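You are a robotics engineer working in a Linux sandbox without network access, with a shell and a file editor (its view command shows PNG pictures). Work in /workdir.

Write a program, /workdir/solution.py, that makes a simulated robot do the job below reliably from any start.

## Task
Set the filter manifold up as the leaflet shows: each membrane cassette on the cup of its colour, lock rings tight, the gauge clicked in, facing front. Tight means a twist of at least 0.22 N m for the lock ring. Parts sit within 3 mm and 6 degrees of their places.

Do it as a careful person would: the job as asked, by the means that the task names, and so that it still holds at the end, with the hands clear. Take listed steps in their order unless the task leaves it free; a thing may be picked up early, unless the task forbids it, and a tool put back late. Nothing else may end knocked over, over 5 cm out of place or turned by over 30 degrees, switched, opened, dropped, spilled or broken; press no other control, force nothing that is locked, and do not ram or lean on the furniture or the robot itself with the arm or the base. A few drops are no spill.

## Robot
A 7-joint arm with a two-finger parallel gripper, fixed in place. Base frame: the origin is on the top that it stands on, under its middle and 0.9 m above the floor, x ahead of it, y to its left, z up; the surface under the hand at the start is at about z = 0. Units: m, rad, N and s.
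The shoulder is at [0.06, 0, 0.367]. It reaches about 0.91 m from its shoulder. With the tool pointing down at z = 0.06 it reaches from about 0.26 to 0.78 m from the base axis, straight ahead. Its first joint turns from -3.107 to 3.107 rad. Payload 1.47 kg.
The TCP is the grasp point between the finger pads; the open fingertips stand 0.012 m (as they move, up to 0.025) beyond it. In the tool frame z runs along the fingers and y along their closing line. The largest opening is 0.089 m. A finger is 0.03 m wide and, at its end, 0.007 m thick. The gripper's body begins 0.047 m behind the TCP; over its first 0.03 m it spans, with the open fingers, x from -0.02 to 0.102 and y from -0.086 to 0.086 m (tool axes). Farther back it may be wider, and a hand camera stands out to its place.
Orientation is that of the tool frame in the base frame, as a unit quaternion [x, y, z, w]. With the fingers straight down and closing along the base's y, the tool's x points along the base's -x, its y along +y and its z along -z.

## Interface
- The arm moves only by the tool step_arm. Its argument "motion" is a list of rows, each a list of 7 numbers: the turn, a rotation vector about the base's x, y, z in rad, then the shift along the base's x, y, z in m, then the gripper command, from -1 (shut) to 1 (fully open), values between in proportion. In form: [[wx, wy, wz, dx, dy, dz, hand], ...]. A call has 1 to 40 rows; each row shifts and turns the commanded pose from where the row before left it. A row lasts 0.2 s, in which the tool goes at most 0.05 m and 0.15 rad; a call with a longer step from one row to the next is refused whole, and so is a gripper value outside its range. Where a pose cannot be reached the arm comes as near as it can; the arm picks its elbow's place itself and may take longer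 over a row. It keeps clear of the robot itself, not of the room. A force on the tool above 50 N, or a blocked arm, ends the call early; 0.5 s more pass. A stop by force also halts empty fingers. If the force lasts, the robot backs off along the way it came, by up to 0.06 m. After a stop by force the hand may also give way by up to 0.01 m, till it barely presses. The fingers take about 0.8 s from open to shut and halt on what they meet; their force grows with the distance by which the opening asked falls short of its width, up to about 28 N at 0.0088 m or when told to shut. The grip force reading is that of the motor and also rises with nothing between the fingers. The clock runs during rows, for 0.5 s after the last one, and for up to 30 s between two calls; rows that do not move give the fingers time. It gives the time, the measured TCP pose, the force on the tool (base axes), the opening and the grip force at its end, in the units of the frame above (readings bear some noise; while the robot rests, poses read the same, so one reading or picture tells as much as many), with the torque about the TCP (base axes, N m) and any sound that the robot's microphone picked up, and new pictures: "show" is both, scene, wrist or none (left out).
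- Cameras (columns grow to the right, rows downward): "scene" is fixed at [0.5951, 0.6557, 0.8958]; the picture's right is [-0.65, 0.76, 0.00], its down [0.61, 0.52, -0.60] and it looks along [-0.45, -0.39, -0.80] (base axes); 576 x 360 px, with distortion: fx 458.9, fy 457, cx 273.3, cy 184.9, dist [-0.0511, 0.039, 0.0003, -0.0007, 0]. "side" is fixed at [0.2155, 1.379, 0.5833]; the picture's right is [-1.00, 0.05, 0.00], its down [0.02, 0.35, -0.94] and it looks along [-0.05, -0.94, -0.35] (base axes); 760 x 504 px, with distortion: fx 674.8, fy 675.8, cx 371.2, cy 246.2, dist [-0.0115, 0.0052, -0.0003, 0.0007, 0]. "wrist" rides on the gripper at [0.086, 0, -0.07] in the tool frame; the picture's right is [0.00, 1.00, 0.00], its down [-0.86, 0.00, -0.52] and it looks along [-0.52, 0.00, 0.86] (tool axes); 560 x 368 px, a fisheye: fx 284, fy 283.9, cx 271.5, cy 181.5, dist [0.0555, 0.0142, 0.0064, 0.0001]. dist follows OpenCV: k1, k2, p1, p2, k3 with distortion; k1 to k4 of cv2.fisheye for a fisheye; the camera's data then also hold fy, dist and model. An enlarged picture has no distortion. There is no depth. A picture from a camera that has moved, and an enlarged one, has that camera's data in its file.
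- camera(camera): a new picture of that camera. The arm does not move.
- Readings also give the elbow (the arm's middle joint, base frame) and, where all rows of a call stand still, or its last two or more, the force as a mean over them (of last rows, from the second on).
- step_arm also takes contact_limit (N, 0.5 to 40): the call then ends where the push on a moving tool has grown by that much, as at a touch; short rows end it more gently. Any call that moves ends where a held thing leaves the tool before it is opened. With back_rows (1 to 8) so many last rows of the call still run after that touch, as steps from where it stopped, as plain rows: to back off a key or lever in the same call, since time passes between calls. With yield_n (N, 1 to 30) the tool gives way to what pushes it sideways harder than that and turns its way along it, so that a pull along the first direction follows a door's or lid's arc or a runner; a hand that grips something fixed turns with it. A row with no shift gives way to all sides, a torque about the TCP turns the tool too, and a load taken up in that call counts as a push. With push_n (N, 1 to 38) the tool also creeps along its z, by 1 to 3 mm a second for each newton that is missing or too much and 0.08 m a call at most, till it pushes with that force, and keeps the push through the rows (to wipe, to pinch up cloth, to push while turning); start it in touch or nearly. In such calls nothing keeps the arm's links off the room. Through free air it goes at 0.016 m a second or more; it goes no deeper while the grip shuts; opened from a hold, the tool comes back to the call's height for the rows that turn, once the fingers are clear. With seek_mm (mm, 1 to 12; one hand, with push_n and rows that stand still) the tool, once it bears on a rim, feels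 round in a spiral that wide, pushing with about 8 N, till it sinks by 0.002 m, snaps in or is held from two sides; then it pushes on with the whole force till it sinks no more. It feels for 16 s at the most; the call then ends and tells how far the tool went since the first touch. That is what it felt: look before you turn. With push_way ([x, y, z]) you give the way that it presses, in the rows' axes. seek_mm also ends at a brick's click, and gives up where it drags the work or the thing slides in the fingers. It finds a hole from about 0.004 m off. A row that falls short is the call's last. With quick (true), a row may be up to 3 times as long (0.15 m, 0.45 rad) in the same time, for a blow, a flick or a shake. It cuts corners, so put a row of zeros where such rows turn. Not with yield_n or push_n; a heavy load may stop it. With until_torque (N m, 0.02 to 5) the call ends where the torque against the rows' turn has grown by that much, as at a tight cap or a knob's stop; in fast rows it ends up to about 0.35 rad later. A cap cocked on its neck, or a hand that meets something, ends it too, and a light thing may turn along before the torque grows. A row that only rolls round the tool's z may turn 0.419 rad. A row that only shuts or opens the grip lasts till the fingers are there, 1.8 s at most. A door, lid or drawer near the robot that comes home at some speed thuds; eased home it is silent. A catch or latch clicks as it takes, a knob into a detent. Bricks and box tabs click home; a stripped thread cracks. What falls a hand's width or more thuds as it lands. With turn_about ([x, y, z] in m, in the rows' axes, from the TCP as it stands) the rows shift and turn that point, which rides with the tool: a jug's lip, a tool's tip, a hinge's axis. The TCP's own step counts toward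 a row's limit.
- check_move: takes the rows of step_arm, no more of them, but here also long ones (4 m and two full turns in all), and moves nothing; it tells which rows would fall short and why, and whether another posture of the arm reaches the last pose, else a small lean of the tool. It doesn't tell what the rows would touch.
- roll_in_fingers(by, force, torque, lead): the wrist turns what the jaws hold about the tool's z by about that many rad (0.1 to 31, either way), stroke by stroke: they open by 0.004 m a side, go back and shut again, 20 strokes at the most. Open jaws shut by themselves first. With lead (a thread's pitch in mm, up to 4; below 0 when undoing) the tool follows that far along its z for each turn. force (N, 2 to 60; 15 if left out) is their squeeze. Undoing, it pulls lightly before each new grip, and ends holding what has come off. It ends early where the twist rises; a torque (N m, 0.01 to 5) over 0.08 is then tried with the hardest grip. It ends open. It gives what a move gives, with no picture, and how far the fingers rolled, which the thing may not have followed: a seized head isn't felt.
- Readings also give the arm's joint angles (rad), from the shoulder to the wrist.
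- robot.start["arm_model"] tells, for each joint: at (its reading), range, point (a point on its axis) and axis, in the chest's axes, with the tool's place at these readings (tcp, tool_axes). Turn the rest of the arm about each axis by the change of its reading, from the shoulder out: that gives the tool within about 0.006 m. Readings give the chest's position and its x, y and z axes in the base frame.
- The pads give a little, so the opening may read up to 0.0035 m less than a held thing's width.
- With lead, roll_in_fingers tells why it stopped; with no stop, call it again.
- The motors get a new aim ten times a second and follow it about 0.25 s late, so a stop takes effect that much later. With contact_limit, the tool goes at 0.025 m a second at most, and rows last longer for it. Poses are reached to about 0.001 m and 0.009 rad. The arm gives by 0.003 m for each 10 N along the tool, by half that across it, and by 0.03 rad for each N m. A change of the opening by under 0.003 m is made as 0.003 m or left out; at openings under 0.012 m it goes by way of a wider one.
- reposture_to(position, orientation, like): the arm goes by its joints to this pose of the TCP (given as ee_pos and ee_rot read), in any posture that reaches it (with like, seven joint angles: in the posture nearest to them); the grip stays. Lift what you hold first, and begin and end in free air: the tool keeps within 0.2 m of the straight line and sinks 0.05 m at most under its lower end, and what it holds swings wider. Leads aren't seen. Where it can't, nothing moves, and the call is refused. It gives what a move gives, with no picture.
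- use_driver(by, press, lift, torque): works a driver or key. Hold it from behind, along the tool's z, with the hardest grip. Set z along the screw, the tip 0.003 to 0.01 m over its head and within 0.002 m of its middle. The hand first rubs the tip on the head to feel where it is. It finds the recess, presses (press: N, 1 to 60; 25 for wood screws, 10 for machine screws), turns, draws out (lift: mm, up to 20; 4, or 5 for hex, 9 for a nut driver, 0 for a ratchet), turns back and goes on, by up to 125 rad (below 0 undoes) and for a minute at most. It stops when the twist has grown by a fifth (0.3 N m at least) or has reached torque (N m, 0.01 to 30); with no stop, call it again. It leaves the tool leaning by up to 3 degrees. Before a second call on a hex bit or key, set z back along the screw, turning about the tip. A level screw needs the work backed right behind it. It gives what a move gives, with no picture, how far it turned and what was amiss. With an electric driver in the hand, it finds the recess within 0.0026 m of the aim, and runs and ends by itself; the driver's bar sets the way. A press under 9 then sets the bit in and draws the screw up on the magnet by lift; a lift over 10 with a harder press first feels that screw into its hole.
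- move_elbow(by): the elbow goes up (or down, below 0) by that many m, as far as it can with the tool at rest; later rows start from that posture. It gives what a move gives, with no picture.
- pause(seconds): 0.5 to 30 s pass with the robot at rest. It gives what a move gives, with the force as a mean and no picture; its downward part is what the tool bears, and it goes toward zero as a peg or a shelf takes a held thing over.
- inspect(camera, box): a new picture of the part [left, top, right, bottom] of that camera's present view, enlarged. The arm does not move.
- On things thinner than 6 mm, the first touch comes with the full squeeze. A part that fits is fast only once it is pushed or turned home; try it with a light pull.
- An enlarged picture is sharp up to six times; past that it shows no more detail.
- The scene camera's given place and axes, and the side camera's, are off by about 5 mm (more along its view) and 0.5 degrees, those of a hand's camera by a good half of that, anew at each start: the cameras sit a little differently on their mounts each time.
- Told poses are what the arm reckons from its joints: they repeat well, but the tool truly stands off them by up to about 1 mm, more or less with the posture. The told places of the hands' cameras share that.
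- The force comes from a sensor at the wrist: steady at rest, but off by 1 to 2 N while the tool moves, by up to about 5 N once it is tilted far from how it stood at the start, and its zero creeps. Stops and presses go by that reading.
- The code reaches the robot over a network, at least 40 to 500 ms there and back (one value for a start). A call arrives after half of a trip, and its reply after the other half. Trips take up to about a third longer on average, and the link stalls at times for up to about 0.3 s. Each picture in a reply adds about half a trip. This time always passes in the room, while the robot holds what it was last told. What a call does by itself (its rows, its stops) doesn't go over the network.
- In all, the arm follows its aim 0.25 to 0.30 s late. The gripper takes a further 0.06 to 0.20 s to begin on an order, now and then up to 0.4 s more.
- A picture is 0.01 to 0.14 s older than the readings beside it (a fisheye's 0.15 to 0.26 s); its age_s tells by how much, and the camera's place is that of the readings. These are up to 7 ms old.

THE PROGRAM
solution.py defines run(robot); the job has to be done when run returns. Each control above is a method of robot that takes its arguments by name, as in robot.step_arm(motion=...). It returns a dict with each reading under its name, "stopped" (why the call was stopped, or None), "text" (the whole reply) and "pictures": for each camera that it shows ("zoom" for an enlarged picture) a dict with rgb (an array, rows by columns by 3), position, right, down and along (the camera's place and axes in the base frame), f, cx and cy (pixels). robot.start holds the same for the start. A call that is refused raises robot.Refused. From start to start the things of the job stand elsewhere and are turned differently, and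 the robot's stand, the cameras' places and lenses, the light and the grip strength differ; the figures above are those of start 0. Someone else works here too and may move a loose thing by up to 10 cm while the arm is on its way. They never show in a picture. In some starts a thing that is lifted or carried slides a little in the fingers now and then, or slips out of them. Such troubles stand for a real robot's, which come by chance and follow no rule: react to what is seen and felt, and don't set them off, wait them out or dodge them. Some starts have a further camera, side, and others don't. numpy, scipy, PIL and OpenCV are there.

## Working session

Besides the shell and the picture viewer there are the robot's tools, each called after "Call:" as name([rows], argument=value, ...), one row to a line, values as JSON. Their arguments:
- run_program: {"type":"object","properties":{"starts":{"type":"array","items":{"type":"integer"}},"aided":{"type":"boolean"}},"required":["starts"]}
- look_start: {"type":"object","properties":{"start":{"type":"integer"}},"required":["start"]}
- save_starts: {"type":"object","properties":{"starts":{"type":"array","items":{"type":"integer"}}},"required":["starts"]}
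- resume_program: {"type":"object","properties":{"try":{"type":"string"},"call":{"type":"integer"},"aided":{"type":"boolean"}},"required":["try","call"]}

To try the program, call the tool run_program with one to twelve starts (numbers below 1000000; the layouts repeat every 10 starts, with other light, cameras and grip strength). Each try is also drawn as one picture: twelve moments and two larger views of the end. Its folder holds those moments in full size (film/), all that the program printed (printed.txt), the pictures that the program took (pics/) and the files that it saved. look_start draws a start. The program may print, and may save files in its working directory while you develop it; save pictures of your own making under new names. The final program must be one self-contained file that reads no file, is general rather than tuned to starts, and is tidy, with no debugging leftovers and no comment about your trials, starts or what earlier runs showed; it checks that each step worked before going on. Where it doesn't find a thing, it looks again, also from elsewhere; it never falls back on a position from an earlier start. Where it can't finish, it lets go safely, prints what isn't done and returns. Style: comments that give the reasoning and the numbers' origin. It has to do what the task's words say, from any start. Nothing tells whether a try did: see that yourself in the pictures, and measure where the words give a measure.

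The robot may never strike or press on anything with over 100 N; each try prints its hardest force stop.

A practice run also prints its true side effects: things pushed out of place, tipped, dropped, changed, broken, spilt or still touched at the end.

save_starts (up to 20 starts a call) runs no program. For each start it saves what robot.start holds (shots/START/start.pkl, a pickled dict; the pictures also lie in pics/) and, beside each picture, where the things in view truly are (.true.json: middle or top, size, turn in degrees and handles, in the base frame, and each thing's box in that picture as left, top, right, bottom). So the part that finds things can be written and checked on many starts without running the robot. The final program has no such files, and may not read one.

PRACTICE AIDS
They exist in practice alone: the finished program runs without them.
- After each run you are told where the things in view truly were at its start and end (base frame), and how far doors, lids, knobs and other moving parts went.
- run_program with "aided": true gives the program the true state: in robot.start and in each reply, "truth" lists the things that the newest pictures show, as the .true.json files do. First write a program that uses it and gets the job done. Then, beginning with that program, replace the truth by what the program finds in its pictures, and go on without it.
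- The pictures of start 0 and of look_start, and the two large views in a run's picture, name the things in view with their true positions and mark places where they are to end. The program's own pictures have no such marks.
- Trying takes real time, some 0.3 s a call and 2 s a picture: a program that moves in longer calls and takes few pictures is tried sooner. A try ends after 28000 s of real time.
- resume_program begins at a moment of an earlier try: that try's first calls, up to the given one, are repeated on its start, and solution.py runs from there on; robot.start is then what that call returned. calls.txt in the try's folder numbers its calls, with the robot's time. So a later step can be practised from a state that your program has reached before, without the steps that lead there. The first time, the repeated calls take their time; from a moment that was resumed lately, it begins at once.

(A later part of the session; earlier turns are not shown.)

```bash
cd /workdir && cat src/a_head.py src/b_kin.py src/c_body.py
```

```text
"""Set up the three-cup filter manifold in the leaflet's order.

The wrist camera surveys the bench; then supports, cassettes, funnels, lock rings and the gauge are
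fitted one by one.  Each part is measured just before it is gripped, again in the fingers, and once
more on its seat.  Lengths are in metres and angles in radians unless a name or comment says mm.
"""
import copy
import heapq
from dataclasses import dataclass, field
from functools import cache, cached_property
from itertools import combinations, permutations

import cv2
import numpy as np
from scipy.optimize import least_squares
from scipy.spatial.transform import Rotation

MM = 0.001
UP = np.array([0.0, 0.0, 1.0])


class Failed(Exception):
    """A step did not work; the text says which and why."""


class Slipped(Failed):
    """The part in the fingers got away."""


def unit(v):
    return v / np.maximum(np.linalg.norm(v, axis=-1, keepdims=True), 1e-12)


def wrap(angle):
    return (angle + np.pi) % (2 * np.pi) - np.pi


def turn(axis, angle):
    """Rotation matrices about coordinate axis 0, 1 or 2, for one angle or an array of them."""
    angle = np.asarray(angle, float)
    i, j = (axis + 1) % 3, (axis + 2) % 3
    m = np.zeros(angle.shape + (3, 3))
    m[..., axis, axis] = 1
    m[..., i, i] = m[..., j, j] = np.cos(angle)
    m[..., j, i] = np.sin(angle)
    m[..., i, j] = -np.sin(angle)
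    return m


def rotation(vector):
    return Rotation.from_rotvec(vector).as_matrix()


def rotation_vector(matrix):
    return Rotation.from_matrix(matrix).as_rotvec()


def pose(axes=None, place=None):
    """4 x 4 transforms from axes (as columns) and places; either may be a stack."""
    axes = np.eye(3) if axes is None else np.asarray(axes, float)
    place = np.zeros(3) if place is None else np.asarray(place, float)
    m = np.zeros(np.broadcast_shapes(axes.shape[:-2], place.shape[:-1]) + (4, 4))
    m[..., :3, :3], m[..., :3, 3], m[..., 3, 3] = axes, place, 1
    return m


def shifted(frame, by):
    moved = frame.copy()
    moved[..., :3, 3] += by
    return moved


def carry(frame, points):
    """Points (n x 3) given in a frame, or in each of a stack of frames, in the frame's parent."""
    return np.asarray(points) @ np.swapaxes(frame[..., :3, :3], -1, -2) + frame[..., None, :3, 3]


def angle_between(a, b):
    return np.arccos(np.clip(np.sum(unit(a) * unit(b), axis=-1), -1, 1))


def in_line(places):
    """A level frame in the middle of some places, with x from the first to the last."""
    span = places[-1] - places[0]
    return pose(turn(2, np.arctan2(span[1], span[0])), np.mean(places, 0))


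# ---------------------------------------------------------------------------------------------
# Kinematics.  The lengths and ranges are those of robot.start["arm_model"].  The joints turn
# about z and y in turn; each entry of LINKS leads from one joint to the next.
# ---------------------------------------------------------------------------------------------
LINKS = np.array([[0.06, 0, 0.367], [0, 0, 0], [0, 0, 0.293], [0.0525, 0, 0],
                  [-0.0775, 0, 0.3425], [0, 0, 0], [-0.076, 0, 0.097]])
SHOULDER = LINKS[0]
FLANGE_TO_TCP = pose(turn(2, np.pi), [0, 0, 0.1498])
JOINT_LOW = np.array([-3.05, -2.02, -3.05, -0.05, -3.05, -1.65, -3.05])
JOINT_HIGH = np.array([3.05, 2.05, 3.05, 3.15, 3.05, 3.1, 3.05])


def link_frames(joints):
    """The frames of the seven links and, last, of the tool, for joint angles (... x 7)."""
    frames, frame = [], np.eye(4)
    for i in range(7):
        frame = frame @ pose(turn(2 - i % 2, joints[..., i]), LINKS[i])
        frames.append(frame)
    return frames + [frame @ FLANGE_TO_TCP]


def solve_joints(tool, last_joint):
    """Closed-form inverse kinematics with the last joint as the free parameter.

    The last joint fixes the wrist's centre, its distance from the shoulder fixes the elbow's bend,
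    and the forearm has to be square to the sixth axis.  That leaves two swivels of the elbow times
    two ways of the shoulder: the result is ... x 4 x 7, with NaN where there is no solution.
    """
    link6 = tool[..., :3, :3] @ turn(2, -np.pi - np.asarray(last_joint))
    reach = tool[..., :3, 3] - link6 @ (LINKS[6] + FLANGE_TO_TCP[:3, 3]) - SHOULDER
    upper, fore = LINKS[2] + LINKS[3], LINKS[4]
    lengths = np.linalg.norm([upper, fore], axis=1)
    found = []
    with np.errstate(invalid="ignore", divide="ignore"):
        bend = np.arccos((np.sum(reach ** 2, -1) - np.sum(lengths ** 2)) / (2 * lengths.prod()))
        q4 = bend + np.arctan2(upper[0], upper[2]) - np.arctan2(fore[0], fore[2])
        chord = upper + turn(1, q4) @ fore
        lead = (q4 - np.arctan2(chord[..., 0], chord[..., 2]))[..., None]
        line, sixth = unit(reach), link6[..., 1]
        along = np.sum(line * sixth, -1, keepdims=True)
        across = unit(sixth - along * line)
        share = -along / np.tan(lead) / np.sqrt(1 - along ** 2)
        for swivel in (1, -1):
            side = share * across + swivel * np.sqrt(1 - share ** 2) * np.cross(line, across)
            forearm, hinge = line * np.cos(lead) + side * np.sin(lead), np.cross(line, side)
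            link4 = np.stack([np.cross(hinge, forearm), hinge, forearm], -1)
            s, w = link4 @ turn(1, -q4), np.swapaxes(link4, -1, -2) @ link6
            q5, q6 = np.arctan2(-w[..., 0, 1], w[..., 1, 1]), np.arctan2(-w[..., 2, 0], w[..., 2, 2])
            for way in (1, -1):
                q1 = np.arctan2(way * s[..., 1, 2], way * s[..., 0, 2])
                q2 = way * np.arccos(np.clip(s[..., 2, 2], -1, 1))
                q3 = np.arctan2(way * s[..., 2, 1], -way * s[..., 2, 0])
                found.append(np.stack(np.broadcast_arrays(q1, q2, q3, q4, q5, q6, wrap(last_joint)), -1))
    return np.stack(found, -2)


def joint_room(joints):
    """How far the nearest joint is from the end of its range (negative beyond it)."""
    return np.nan_to_num(np.minimum(joints - JOINT_LOW, JOINT_HIGH - joints).min(-1), nan=-1.0)


def tool_rates(joints):
    """The tool's pose, and its shift and turn for each joint's turn (... x 7 x 6).  A radian counts as 0.3 m."""
    frames = np.stack(link_frames(joints), -3)
    hand = frames[..., 7, :3, :]
    axes = np.stack([frames[..., i, :3, 2 - i % 2] for i in range(7)], -2)
    return hand, np.concatenate([np.cross(axes, hand[..., None, :, 3] - frames[..., :7, :3, 3]), 0.3 * axes], -1)


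def agility(joints):
    """The tool's speed in its slowest direction, in m a rad: about 0.13 in plain postures and 0 in singular ones."""
    return np.linalg.svd(tool_rates(joints)[1], compute_uv=False)[..., -1]


def follow(joints, tool):
    """Postures that reach `tool` from nearby ones with the least joint motion; NaN where none does."""
    for _ in range(7):
        hand, rates = tool_rates(joints)
        twist = np.cross(hand[..., :3], tool[..., :3, :3], axis=-2).sum(-1) / 2
        miss = np.concatenate([tool[..., :3, 3] - hand[..., 3], 0.3 * twist], -1)
        step = rates @ np.linalg.solve(np.swapaxes(rates, -1, -2) @ rates + 2e-5 * np.eye(6), miss[..., None])
        joints = joints + np.clip(step[..., 0], -0.3, 0.3)
    return np.where(np.linalg.norm(miss, axis=-1, keepdims=True) < 0.3 * MM, joints, np.nan)


# ---------------------------------------------------------------------------------------------
# Room to move.  The robot is a set of balls (x, y, z, radius), everything else boxes and drums.
# The sizes are from the robot's description and from measuring it in the fixed cameras' pictures.
# ---------------------------------------------------------------------------------------------
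FULL_OPENING = 0.0888
PAD_HALF_WIDTH, PAD_LENGTH, PAD_THICKNESS = 15 * MM, 38 * MM, 7 * MM
ARM_BALLS = [np.array(link) * MM for link in (
    [(0, 0, -80, 46), (0, 0, 0, 50), (0, -45, 0, 48)],
    [(0, -80, 0, 44), (0, -75, 55, 44), (0, -45, 100, 44), (0, -10, 140, 44), (0, 0, 195, 44)],
    [(15, 0, -45, 44), (52, 10, 0, 44), (52, -40, 0, 44)],
    [(0, -75, 0, 42), (-40, -70, 40, 40), (-77, -50, 80, 40), (-77, 0, 100, 40), (-77, 0, 165, 39)],
    [(0, 0, -120, 39), (0, 25, -70, 38), (0, 45, 0, 38)],
    [(0, 0, 0, 40), (-76, 0, -5, 41), (-76, 0, 50, 40)])]


@dataclass(eq=False)
class Solid:
    """A box with these half sizes, or a drum (radius, half height), to be kept `margin` clear."""
    frame: np.ndarray
    half: tuple
    margin: float = 2 * MM

    def distance(self, points):
        p = np.abs((points - self.frame[:3, 3]) @ self.frame[:3, :3])
        x, y, z = p[..., 0], p[..., 1], p[..., 2]
        over = [a - b for a, b in zip((np.hypot(x, y), z) if len(self.half) == 2 else (x, y, z), self.half)]
        outside = np.sqrt(sum(np.maximum(o, 0) ** 2 for o in over))
        return outside + np.minimum(np.maximum.reduce(over), 0) - self.margin


def box(frame, low, high, margin=2 * MM):
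    low, high = np.array(low, float), np.array(high, float)
    return Solid(frame @ pose(place=(low + high) / 2), tuple((high - low) / 2), margin)


def drum(frame, radius, low, high, margin=2 * MM):
    return Solid(frame @ pose(place=[0, 0, (low + high) / 2]), (radius, (high - low) / 2), margin)


# The stand: plate, foot, flange, column and mast, with the margins that the robot's controller keeps.
STAND = [box(pose(), (-0.14, -0.125, 0.064), (0.135, 0.215, 0.10), 5 * MM),
         drum(pose(), 0.11, 0, 0.064, 9 * MM),
         drum(pose(place=[0.06, 0, 0]), 0.063, 0.10, 0.112, 9 * MM),
         drum(pose(place=[0.06, 0, 0]), 0.047, 0.10, 0.30, 9 * MM),
         drum(pose(place=[-0.11, 0.175, 0]), 0.03, 0.10, 0.55, 15 * MM),
         drum(pose(place=[-0.11, 0.175, 0]), 0.08, 0.55, 0.85, 15 * MM)]
BENCH = box(pose(), (-3, -3, -1), (3, 3, 0), 1.9 * MM)


def fingertip(opening):
    """How far the fingertips stand beyond the TCP: they swing on 55 mm links, from 12 to 25 mm."""
    return np.sqrt(0.055 ** 2 - (opening / 2 - 0.009) ** 2) - 0.030


def hand_balls(opening):
    """The gripper and its camera in the tool frame.  Corners that matter are balls of radius 0."""
    y, z = opening / 2 / MM, fingertip(opening) / MM
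    finger = [(x, y + 3.5, z - back, 3.5) for x in (-11.5, -4, 4, 11.5) for back in (3.5, 14, 24, 34.5)]
    finger += [(x, y + out, z, 0) for x in (-15, -7, 0, 7, 15) for out in (0, 7)]
    finger += [(0, y + 7, z - back, 7) for back in (16, 28, 40)]
    finger += [(x, y + 14, z - back, 0) for x in (-7, 7) for back in (9, 24, 39)]
    finger += [(0, y + 10 + 9 * k, z - 44 - 10 * k, 9) for k in range(4)]
    finger += [(0, y / 2 + 36, z / 2 - 84, 10)]
    body = [(x, y, -57, 10) for x in (-12, 0, 12) for y in range(-42, 43, 14)]
    body += [(0, y, -78, 26) for y in (-27, 0, 27)] + [(0, y, -105, 33) for y in (-19, 19)]
    body += [(0, 0, -135, 41), (0, 0, -170, 40), (-40, 0, -92, 15), (-40, 0, -110, 15)]
    body += [(-55, y, z, 0) for y in (-18, 18) for z in (-80, -122)]
    camera = [(x, y, z, 0) for x, z in ((75, -76), (97, -63), (110, -85), (88, -98)) for y in (-13, 13)]
    camera += [(92.5, 0, -81, 14), (50, 0, -130, 7), (65, 0, -115, 7), (78, 0, -102, 7)]
    return np.r_[finger, np.array(finger) * [1, -1, 1, 1], body, camera] * MM


def as_balls(points):
    return np.c_[points, np.zeros(len(points))]


def gap(centres, radii, solids, far=0.06):
    """The least distance of each set of balls (... x n x 3) from the solids, counted up to `far`."""
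    least = np.full(centres.shape[:-2], far)
    middle = centres.mean(-2)
    spread = np.linalg.norm(centres - middle[..., None, :], axis=-1).max(-1) + radii.max()
    for solid in solids:
        near = solid.distance(middle) - spread < least
        if near.any():
            least[near] = np.minimum(least[near], (solid.distance(centres[near]) - radii).min(-1))
    return least


def hand_gap(tools, balls, solids):
    return gap(carry(tools, balls[:, :3]), balls[:, 3], solids)


def arm_gap(joints, balls, solids):
    """The least distance of the arm from the solids and from itself; `balls` ride on the tool."""
    frames = link_frames(joints)
    large = balls[(balls[:, 3] >= 9 * MM) & (balls[:, 2] > -0.15) & (balls[:, 3] != 10 * MM)]
    links = [(carry(frame, b[:, :3]), b[:, 3]) for frame, b in zip(frames[:6] + frames[7:], ARM_BALLS + [large])]

    def joined(*numbers):
        return (np.concatenate([links[i][0] for i in numbers], -2), np.concatenate([links[i][1] for i in numbers]))

    least = gap(*joined(2, 3, 4, 5), solids)
    for (a, ra), (b, rb) in ((joined(0, 1), joined(4, 5, 6)), (joined(3, 4), joined(6))):
        apart = np.linalg.norm(a[..., :, None, :] - b[..., None, :, :], axis=-1) - ra[:, None] - rb
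        least = np.minimum(least, apart.min((-1, -2)) - 6 * MM)
    return least


def crowding(distance, roomy):
    """A cost that is 0 from `roomy` on, 1 at a touch and infinite beyond it."""
    return np.where(distance < 0, np.inf, (1 - np.minimum(distance / roomy, 1)) ** 2)


def rough_postures(tools, now):
    """All postures for tool poses (... x 4 x 4) and their costs, with no regard to obstacles.

    The wrist is tried all round the tool's axis.  Near the stand only a wrist that is turned
    sideways or inward reaches; elsewhere the plain posture with the elbow up is the cheapest.
    """
    outward = np.einsum("...i,...ij->...j", tools[..., :3, 3] - SHOULDER, tools[..., :3, :3])
    last_joint = np.radians(np.arange(0, 360, 8)) - np.arctan2(outward[..., 1], outward[..., 0])[..., None]
    q = solve_joints(tools[..., None, :, :], last_joint).reshape(*tools.shape[:-2], 4 * 45, 7)
    cost = crowding(joint_room(q) - 0.03, 0.25)
    valid = np.isfinite(cost)
    frames = link_frames(q[valid])
    cost[valid] += angle_between(frames[3][:, :3, 1], np.cross(UP, frames[4][:, :3, 3] - SHOULDER))
    cost[valid] += 0.15 * np.abs(q[valid][:, [2, 4]]).sum(1) + 0.1 * np.abs(q[valid] - now).max(1, initial=0)
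    return q, cost


def posture_path(tools, balls, solids, now):
    """The best posture for a short move through `tools`, as (cost, joints at each pose)."""
    q, cost = rough_postures(tools[-1], now)
    order = np.argsort(cost)[:min(30, np.isfinite(cost).sum())]
    if not len(order):
        return np.inf, None
    path = [q[order]]
    for tool in tools[-2::-1]:
        path.insert(0, follow(np.nan_to_num(path[0]), tool))
    cost = cost[order] + crowding(joint_room(np.array(path)).min(0) - 0.02, 0.25)
    path = np.nan_to_num(path)
    cost += 0.5 * np.abs(np.diff(path[..., :6], axis=0)).max((0, 2), initial=0)
    cost += 2 * crowding(arm_gap(path, balls, solids).min(0), 0.03)
    cost += 2 * crowding(agility(path).min(0) - 0.02, 0.05)  # under 0.03 the controller may stall
    return cost.min(), path[:, cost.argmin()]


def detours(start, goal):
    """Postures worth going by: both ends raised, and plain ones high over the bench."""
    nodes = []
    for joints in (start, goal):
        tool = link_frames(joints)[-1]
        bearing = np.arctan2(tool[1, 3], tool[0, 3] - SHOULDER[0])
        nodes += [[bearing, -0.3, 0, bend, 0, np.pi + 0.3 - bend, joints[6]] for bend in (2.2, 2.5)]
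        nodes += [[bearing, -0.45, 0, 2.3, *joints[4:]], [joints[0], joints[1] / 2, joints[2], 2.2, *joints[4:]]]
        for rise in (0.04, 0.08, 0.14, 0.22):
            postures, costs = rough_postures(shifted(tool, rise * UP), joints)
            if np.isfinite(costs).any():
                joints = min(postures[np.isfinite(costs)], key=lambda q: np.linalg.norm(q - joints))
                nodes.append(joints)
    return np.array(nodes)


def route(start, goal, balls, solids, floor, scatter=0.0):
    """Waypoints between two postures, joined by straight moves in joint space; None if there are none.

    It is the shortest way through a small graph of detours, to which `scatter` adds random ones.
    Away from its ends the hand keeps 25 mm from everything and above `floor`.
    """
    def room(joints):
        tools = link_frames(joints)[-1]
        lowest = (carry(tools, balls[:, :3])[..., 2] - balls[:, 3]).min(-1)
        return np.minimum(hand_gap(tools, balls, solids), arm_gap(joints, balls, solids)), lowest, tools[:, :3, 3]

    end_room, end_low, ends = room(np.array([start, goal]))

    def clear(joints):
        free, lowest, places = room(joints)
        away = np.linalg.norm(places[:, None] - ends, axis=-1)
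        aside = np.linalg.norm(places[:, None, :2] - ends[:, :2], axis=-1)
        needed = np.minimum(0.025, (np.minimum(end_room, 0.01) - 3 * MM + 0.1 * away).min(1))
        return (free >= needed) & (lowest >= np.minimum(floor, (end_low - 0.01 + aside).min(1)))

    def passable(a, b):
        steps = np.linspace(a, b, int(np.abs(b - a).max() / 0.035) + 2)
        return clear(steps[::8]).all() and clear(steps).all()

    nodes = detours(start, goal)
    if scatter:
        nodes = np.r_[nodes, np.random.default_rng().normal(np.tile(nodes, (4, 1)), scatter)]
    nodes = nodes[(joint_room(nodes) > 0.02) & (agility(nodes) > 0.04)]
    nodes = [start, goal, *nodes[clear(nodes)]]
    queue, done = [(0.0, 0.0, [0])], set()
    while queue:
        _, length, path = heapq.heappop(queue)
        here = path[-1]
        if here in done or (len(path) > 1 and not passable(nodes[path[-2]], nodes[here])):
            continue
        if here == 1:
            return [nodes[i] for i in path[1:]]
        done.add(here)
        for i in set(range(len(nodes))) - done:
            so_far = length + np.abs(nodes[i] - nodes[here]).max() + 0.3
            heapq.heappush(queue, (so_far + np.abs(goal - nodes[i]).max(), so_far, path + [i]))
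    return None
```

```bash
cd /workdir && cat src/d_arm.py src/e_see.py
```

```text
# ---------------------------------------------------------------------------------------------
# The arm.
# ---------------------------------------------------------------------------------------------
class Arm:
    """Moves in absolute poses.  The robot's rows are relative, so the commanded pose is tracked."""

    def __init__(self, robot):
        self.robot = robot
        self.state = robot.start
        self.aim = self.tool
        self.opening = min(self.width, FULL_OPENING)
        self.at_rest = False
        self.holding = None  # the width of what the fingers hold
        self.heard = ""

    @property
    def tool(self):
        return pose(Rotation.from_quat(self.state["ee_rot"]).as_matrix(), self.state["ee_pos"])

    @property
    def joints(self):
        return np.array(self.state["joint angles"])

    @property
    def width(self):
        return self.state["grip_width"]

    def note(self, reply):
        """Take in a reply; False if the robot stopped early.  Fingers that close on mean a lost part."""
        self.state, self.at_rest = reply, False
        self.heard += str(reply.get("heard") or "")
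        if reply["stopped"]:
            self.aim = self.tool
        if self.holding and (self.width < self.holding - 7 * MM or "left the tool" in str(reply["stopped"])):
            raise Slipped("the part slipped out of the fingers")
        return not reply["stopped"]

    def rest(self):
        """Wait till the arm stands still: it follows 0.3 s late, and pictures are up to 0.26 s old."""
        if not self.at_rest:
            self.note(self.robot.pause(seconds=0.5))
            self.at_rest = True

    def rows(self, targets, step=np.inf, step_angle=np.inf):
        rows = []
        for start, end in zip([self.aim, *targets], targets):
            shift, spin = end[:3, 3] - start[:3, 3], rotation_vector(end[:3, :3] @ start[:3, :3].T)
            count = int(max(1, np.ceil(np.linalg.norm(shift) / step), np.ceil(np.linalg.norm(spin) / step_angle)))
            rows += [np.r_[spin / count, shift / count, 2 * self.opening / FULL_OPENING - 1].tolist()] * count
        return rows

    def move(self, *targets, step=0.03, step_angle=0.14, **limits):
        """Go straight through some poses, in rows of at most these steps; False if the robot stopped on the way."""
        rows, self.aim = self.rows(targets, step, step_angle), targets[-1]
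        return all(self.note(self.robot.step_arm(motion=rows[i:i + 40], **limits)) for i in range(0, len(rows), 40))

    def grip(self, opening):
        self.opening = float(np.clip(opening, 0, FULL_OPENING))
        self.move(self.aim)

    def reaches(self, targets):
        """Whether the controller can go straight through these poses from the present posture."""
        return "would fall short" not in self.robot.check_move(motion=self.rows(targets))["text"]

    def repose(self, joints):
        """Go to a posture by the joints; False if the controller refuses, as it may with a flipped wrist."""
        tool = link_frames(joints)[-1]
        try:
            reply = self.robot.reposture_to(position=tool[:3, 3].tolist(), like=joints.tolist(),
                                            orientation=Rotation.from_matrix(tool[:3, :3]).as_quat().tolist())
        except self.robot.Refused:
            return False
        self.aim = tool
        if not self.note(reply):
            raise Failed("the arm was stopped on its way")
        return True

    def glide(self, joints, leeway):
        """Take the tool the same way by plain rows, which is gentler.  The controller then places the elbow
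        itself, so this is done only where following the tool leads to within `leeway` of the posture."""
        count = int((np.abs(joints - self.joints) / np.r_[[0.2] * 6, 0.4]).max()) + 1
        tools, followed = link_frames(np.linspace(self.joints, joints, count + 1)[1:])[-1], self.joints
        for tool in tools:
            followed = follow(np.nan_to_num(followed), tool)
        if not (np.abs(followed - joints).max() < leeway and self.reaches(tools)):
            return False
        if not self.move(*tools):
            raise Failed("the arm was stopped on its way")
        return True

    def pass_through(self, waypoint):
        """Go straight to a posture; a part is carried gently, so that it isn't flung far if it slips.

        The controller does not see the room, so it gets legs so short that they leave it no choice of its own.
        """
        if self.holding and self.glide(waypoint, 0.5) and np.abs(waypoint - self.joints).max() < 0.35:
            return True
        legs = int((np.abs(waypoint - self.joints) / [1.2, 0.8, 1.2, 0.8, 1.6, 1.2, 6.2]).max()) + 1
        return all(self.repose(joints) or self.glide(joints, 1.0)
                   for joints in np.linspace(self.joints, waypoint, legs + 1)[1:])

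    def travel(self, goal, balls, solids, floor):
        """Go to a posture round the solids; False if there is no way or the robot would not take it."""
        for scatter in (0, 0.2, 0.4):
            waypoints = route(self.joints, goal, balls, solids, floor, scatter)
            if waypoints and all(self.pass_through(waypoint) for waypoint in waypoints):
                return True
        return False


# ---------------------------------------------------------------------------------------------
# Seeing.  Every part is made of turned shapes, so its outline in a picture is a few circles and
# wall lines.  Poses are found by how well the picture's edges run along that outline, which
# depends little on light or colour cast.
# ---------------------------------------------------------------------------------------------
class Lathe:
    """A turned shape, in mm: its section (r, z), the circles that show as edges, and its walls."""
    CELL = 0.25 * MM

    def __init__(self, section, rims, walls=(), frame=None):
        self.rims, self.walls = np.array(rims) * MM, np.array(walls).reshape(-1, 3) * MM
        self.frame = pose() if frame is None else frame
        self.opaque = np.zeros((400, 128), np.uint8)
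        if section:
            cells = np.round(np.array(section) * MM / self.CELL).astype(np.int32) + [0, 8]
            cv2.fillPoly(self.opaque, [cells], 1)
            self.opaque = cv2.erode(self.opaque, np.ones((3, 3), np.uint8))

    def outline(self, eye, spacing):
        """Points on the outline as seen from `eye`, and its direction at each, in the shape's frame."""
        points, along = [], []
        for radius, z in self.rims:
            a = np.linspace(0, 2 * np.pi, max(10, int(2 * np.pi * radius / spacing)), endpoint=False) + z / MM
            points.append(np.c_[radius * np.cos(a), radius * np.sin(a), np.full(len(a), z)])
            along.append(np.c_[-np.sin(a), np.cos(a), 0 * a])
        for radius, low, high in self.walls:
            if np.hypot(*eye[:2]) > radius:
                z = np.linspace(low, high, int((high - low) / spacing) + 3)[1:-1]
                for side in (-1, 1):
                    a = np.arctan2(eye[1], eye[0]) + side * np.arccos(radius / np.hypot(*eye[:2]))
                    points.append(np.c_[0 * z + radius * np.cos(a), 0 * z + radius * np.sin(a), z])
                    along.append(np.tile(UP, (len(z), 1)))
        return np.concatenate(points), np.concatenate(along)

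    def hides(self, points, eye):
        """Whether the shape stands between points and the eye, both in the shape's frame."""
        way = unit(eye - points)
        nearest = np.maximum(np.sum(([0, 0, 0.04] - points) * way, -1) - 0.05, 0)
        steps = points[:, None] + way[:, None] * (nearest[:, None] + np.arange(0.7, 100, 1.4) * MM)[..., None]
        column = np.minimum(np.hypot(steps[..., 0], steps[..., 1]) / self.CELL + 0.5, 127).astype(int)
        row = np.clip(steps[..., 2] / self.CELL + 8.5, 0, 399).astype(int)
        return self.opaque[row, column].any(1)


def blocks(solid, points, eye):
    """Whether a solid, taken as a box, stands between points and the eye."""
    half = np.array(solid.half if len(solid.half) == 3 else (solid.half[0], *solid.half))
    into = np.linalg.inv(solid.frame)
    start, end = carry(into, points), carry(into, np.atleast_2d(eye))
    way = end - start + 1e-12
    first, second = (-half - start) / way, (half - start) / way
    return np.maximum(np.minimum(first, second).max(1), 0) < np.minimum(np.maximum(first, second).min(1), 1)


def finger_boxes(tool, opening):
    """What the fingers hide from the wrist camera: pads, ribs and links, with 1 mm to spare."""
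    y, z = opening / 2 / MM, fingertip(opening) / MM
    sizes = [((-16, y - 0.5, z - 40), (16, y + 8, z + 1)), ((-9, y + 5, z - 50), (9, y + 16, z - 7)),
             ((-18, y - 4, z - 90), (18, y + 50, z - 38))]
    return [box(tool @ pose(turn(2, side)), np.array(low) * MM, np.array(high) * MM)
            for side in (0, np.pi) for low, high in sizes]


def sample(image, pixels):
    flat = pixels.reshape(-1, pixels.shape[-2], 2).astype(np.float32)
    return cv2.remap(image, flat, None, cv2.INTER_LINEAR).reshape(*pixels.shape[:-1], -1)


CAMERA_ON_TOOL = pose(turn(1, -0.5440) @ turn(2, np.pi / 2), [0.086, 0, -0.07])  # as the robot tells it


class View:
    """A picture of the wrist camera.  `mount` is how the camera truly sits, against its told place,
    and `screens` are the fixed things that block the view; both are kept up to date by their owners."""

    def __init__(self, picture, opening, mount, screens=()):
        self.rgb, self.mount, self.screens = picture["rgb"], mount, screens
        axes = np.column_stack([picture["right"], picture["down"], picture["along"]])
        self.told = pose(Rotation.from_matrix(axes).as_matrix(), picture["position"])
        self.tool = self.told @ np.linalg.inv(CAMERA_ON_TOOL)
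        self.focal = np.array([picture["f"], picture.get("fy", picture["f"])])
        self.centre = np.array([picture["cx"], picture["cy"]])
        self.fisheye = picture["dist"] if picture.get("model") == "fisheye" else None
        self.size = np.array(self.rgb.shape[1::-1])
        self.robot_parts = finger_boxes(self.tool, opening) + [STAND[0], STAND[3]]
        self.fields = {}

    @property
    def frame(self):
        return self.told @ self.mount

    @property
    def eye(self):
        return self.frame[:3, 3]

    @cached_property
    def light(self):
        """The colour of the light.  Most of any picture is the grey bench, so its lighter parts tell that."""
        return np.percentile(self.rgb[::4, ::4], 70, axis=(0, 1)).astype(np.float32) + 1

    def pixels(self, local):
        """Pixels of points that are given in the camera's axes."""
        x, y, z = local[..., 0], local[..., 1], local[..., 2]
        if self.fisheye is None:
            scale = 1 / np.maximum(z, 1e-4)
        else:
            aside = np.maximum(np.hypot(x, y), 1e-9)
            angle = np.minimum(np.arctan2(aside, z), 1.4)
            scale = angle * np.polyval([*self.fisheye[::-1], 1], angle ** 2) / aside
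        return np.stack([x * scale, y * scale], -1) * self.focal + self.centre

    def project(self, points):
        frame = self.frame
        return self.pixels((points - frame[:3, 3]) @ frame[:3, :3])

    def rays(self, pixels):
        """Directions, in the base frame, of pixels of a wide picture."""
        flat = (pixels - self.centre) / self.focal
        angle = bent = np.linalg.norm(flat, axis=-1, keepdims=True)
        for _ in range(12):
            angle = (angle + bent / np.polyval([*self.fisheye[::-1], 1], angle ** 2)) / 2
        return np.c_[unit(flat) * np.sin(angle), np.cos(angle)] @ self.frame[:3, :3].T

    def shows(self, points, border=3):
        pixels = self.project(points)
        seen = np.all((pixels > border) & (pixels < self.size - border), -1)
        for solid in [*self.robot_parts, *self.screens]:
            seen &= ~blocks(solid, points, self.eye)
        return seen

    def pixel_size(self, point):
        return np.linalg.norm(point - self.eye) / self.focal[0]

    def edges(self, blur):
        """The colour structure tensor as (strength, strength cos 2a, strength sin 2a) and its noise.

        Logarithms make the strength a contrast, the same in shade as in light.  Smoothing the
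        tensor merges the two flanks of a thin line into one ridge along its middle.
        """
        if blur not in self.fields:
            image = cv2.GaussianBlur(np.log(self.rgb.astype(np.float32) + 25), (0, 0), 0.7 * blur)
            gx, gy = (cv2.Sobel(image, cv2.CV_32F, *order, scale=blur / 8) for order in ((1, 0), (0, 1)))
            xx, yy, xy = (gx * gx).sum(2), (gy * gy).sum(2), (gx * gy).sum(2)
            tensor = cv2.GaussianBlur(np.dstack([xx + yy, xx - yy, 2 * xy]), (0, 0), 0.8 * blur)
            self.fields[blur] = tensor, max(6 * float(np.percentile(tensor[..., 0], 30)), 0.012 ** 2)
        return self.fields[blur]

    def grain(self, blur):
        """Edge directions alone: each clear edge counts as 1, whatever its contrast."""
        if ("grain", blur) not in self.fields:
            tensor, noise = self.edges(blur)
            self.fields["grain", blur] = tensor[..., 1:] / (tensor[..., :1] + noise)
        return self.fields["grain", blur]

    def outline(self, shape, frame, spacing, others=()):
        """The visible outline of a shape: points, their pixels' normals, and the visible share."""
        eye, found = self.eye, []
        for lathe in shape:
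            at = frame @ lathe.frame
            points, along = lathe.outline(carry(np.linalg.inv(at), [eye])[0], spacing)
            found.append(np.c_[carry(at, points), along @ at[:3, :3].T])
        found = np.concatenate(found)
        counts = []
        for group in ([(shape, frame)], others):
            for lathes, at in group:
                for lathe in lathes:
                    into = np.linalg.inv(at @ lathe.frame)
                    found = found[~lathe.hides(carry(into, found[:, :3]), carry(into, [eye])[0])]
            counts.append(len(found))
        points, along = np.hsplit(found[self.shows(found[:, :3])], 2)
        run = unit(self.project(points + 0.1 * MM * along) - self.project(points))
        return points, run[:, ::-1] * [1, -1], len(points) / max(counts[0], 1)


def match(views, shape, frame, offsets, step, others=()):
    """How well edges run along the outline for each offset of the pose: about 0 by chance, 1 at best.

    `step` is the offsets' spacing; edges are blurred to it, so that none is stepped over.
    """
    total, weight = np.zeros(len(offsets)), 0.0
    for view in views:
        size = view.pixel_size(frame[:3, 3])
        if np.any(np.abs(view.project(frame[:3, 3]) - view.size / 2) > view.size / 2 + 0.1 / size):
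            continue
        points, normals, share = view.outline(shape, frame, 3 * MM + step, others)
        if share < 0.25:
            continue
        blur = float(2 ** (np.round(2 * np.log2(max(0.6 * step / size, 0.7))) / 2))
        seen = view.frame
        local = ((points - seen[:3, 3]) @ seen[:3, :3])[None] + (offsets @ seen[:3, :3])[:, None]
        wanted = np.c_[normals[:, 0] ** 2 - normals[:, 1] ** 2, 2 * normals[:, 0] * normals[:, 1]]
        grain = sample(view.grain(blur), view.pixels(local.astype(np.float32)))
        total += share / size * np.einsum("opk,pk->o", grain, wanted) / len(points)
        weight += share / size
    return total / max(weight, 1e-9)


def grid(reach, step, axes=np.eye(3)[:2]):
    ticks = np.arange(-round(reach / step), round(reach / step) + 1) * step
    return np.stack(np.meshgrid(*[ticks] * len(axes), indexing="ij"), -1).reshape(-1, len(axes)) @ axes


def nudged(frame, change):
    """A pose shifted by change[:3] and turned about its own origin by the rotation vector change[3:]."""
    return pose(rotation(change[3:]) @ frame[:3, :3], frame[:3, 3] + change[:3])


def edge_marks(view, shape, frame, reach, others=()):
    """For each outline point the best edge within `reach` across it: (point in the shape's frame,
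    normal, edge pixel, weight).  Nearer edges are preferred, as chamfers put rims side by side."""
    points, normals, _ = view.outline(shape, frame, 1.2 * MM, others)
    if not len(points):
        return points, normals, normals, np.zeros(0)
    size = view.pixel_size(frame[:3, 3])
    tensor, noise = view.edges(1.4 if size < 0.5 * MM else 0.7)
    span = np.ceil(max(reach / size, 1.5))
    across = np.arange(-span - 0.5, span + 0.6, 0.5)
    pixels = view.project(points)
    t = sample(tensor, pixels[:, None] + normals[:, None] * across[:, None])
    nx, ny = normals.T[:, :, None]
    aligned = np.maximum(t[..., 1] * (nx ** 2 - ny ** 2) + t[..., 2] * 2 * nx * ny, 0)
    left, middle, right = np.sqrt(aligned[:, :-2]), np.sqrt(aligned[:, 1:-1]), np.sqrt(aligned[:, 2:])
    peak = (middle >= left) & (middle > right) & (aligned[:, 1:-1] > 0.6 * t[:, 1:-1, 0])
    rows, best = np.arange(len(points)), np.argmax(peak * middle * np.exp(-(across[1:-1] / span) ** 2 * 1.5), 1)
    left, middle, right, peak = (a[rows, best] for a in (left, middle, right, peak))
    found = across[1:-1][best] + peak * 0.25 * (right - left) / np.maximum(2 * middle - left - right, 1e-9)
    weight = peak * middle ** 2 / (middle ** 2 + noise)
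    return carry(np.linalg.inv(frame), points), normals, pixels + normals * found[:, None], weight


def edge_misses(view, frame, marks):
    """Weighted distances of marked edges from the outline at this pose, in mm on the part."""
    points, normals, pixels, weight = marks
    miss = np.sum((view.project(carry(frame, points)) - pixels) * normals, 1)
    return miss * weight * view.pixel_size(frame[:3, 3]) / MM


def refine(views, shape, frame, spread, others=()):
    """Fit a pose to the edges.  `spread` (6 x n) spans its freedom, each column as long as is likely.

    Returns the pose and the share of its visible outline that has an edge on it.  The edges' errors
    of about 0.1 mm go together, so however many there are, they count as three measurements a view.
    Several views may each be off by the arm's own error, 0.7 mm, across their line of sight.
    """
    def frames(x):
        asides = x[count:].reshape(len(views), -1) * 0.7 * MM
        fitted = nudged(frame, spread @ x[:count])
        return [shifted(fitted, view.told[:3, :len(aside)] @ aside) for view, aside in zip(views, asides)]

    def misses(x):
        return np.concatenate([edge_misses(*sighting) for sighting in zip(views, frames(x), marks)])

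    count, several = spread.shape[1], len(views) > 1
    change = np.zeros(count + 2 * len(views) * several)
    for reach in (2.0,) * several + (1.2, 0.7, 0.5):
        marks = [edge_marks(view, shape, at, reach * MM, others) for view, at in zip(views, frames(change))]
        weights, scale = np.concatenate([m[3] for m in marks]), reach / 3
        worth = np.sqrt(3 * len(views) / (weights @ weights + 1)) / 0.1
        change = least_squares(lambda x: np.r_[worth * scale * np.arctan(misses(x) / scale), x], change, max_nfev=12).x
    on_edge = weights * (np.abs(misses(change)) < 0.3 * weights)
    return nudged(frame, spread @ change[:count]), on_edge.sum() / max(len(weights), 30)


def freedom(aside, up, tilt, spin=0.0):
    """A spread for `refine`: mm along the bench and upward, rad about level axes and the upright one."""
    spread = np.diag([aside * MM, aside * MM, up * MM, tilt, tilt, spin])
    return spread[:, spread.any(0)]


def climb(views, shape, frame, steps, axes=np.eye(3)[:2], others=()):
    """The best match near a pose, from searches of (reach, step) in mm in turn; returns (score, pose)."""
    for reach, step in np.array(steps) * MM:
        offsets = grid(reach, step, axes)
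        scores = match(views, shape, frame, offsets, step, others)
        frame = shifted(frame, offsets[np.argmax(scores - 0.1 * np.linalg.norm(offsets, axis=1))])
    return scores.max(), frame


def paint(views, shape, frame, circles, at=None):
    """Hue, saturation and brightness (the picture's light parts count as 1) on circles of a shape."""
    found = [np.zeros((0, 3))]
    for view in views:
        points = view.outline([Lathe(None, circles, frame=at)], frame, 2 * MM, [(shape, frame)])[0]
        if len(points):
            rgb = sample(view.rgb, view.project(points)[None]).astype(np.float32)
            found.append(cv2.cvtColor(rgb / view.light, cv2.COLOR_RGB2HSV)[0])
    return np.concatenate(found)
```

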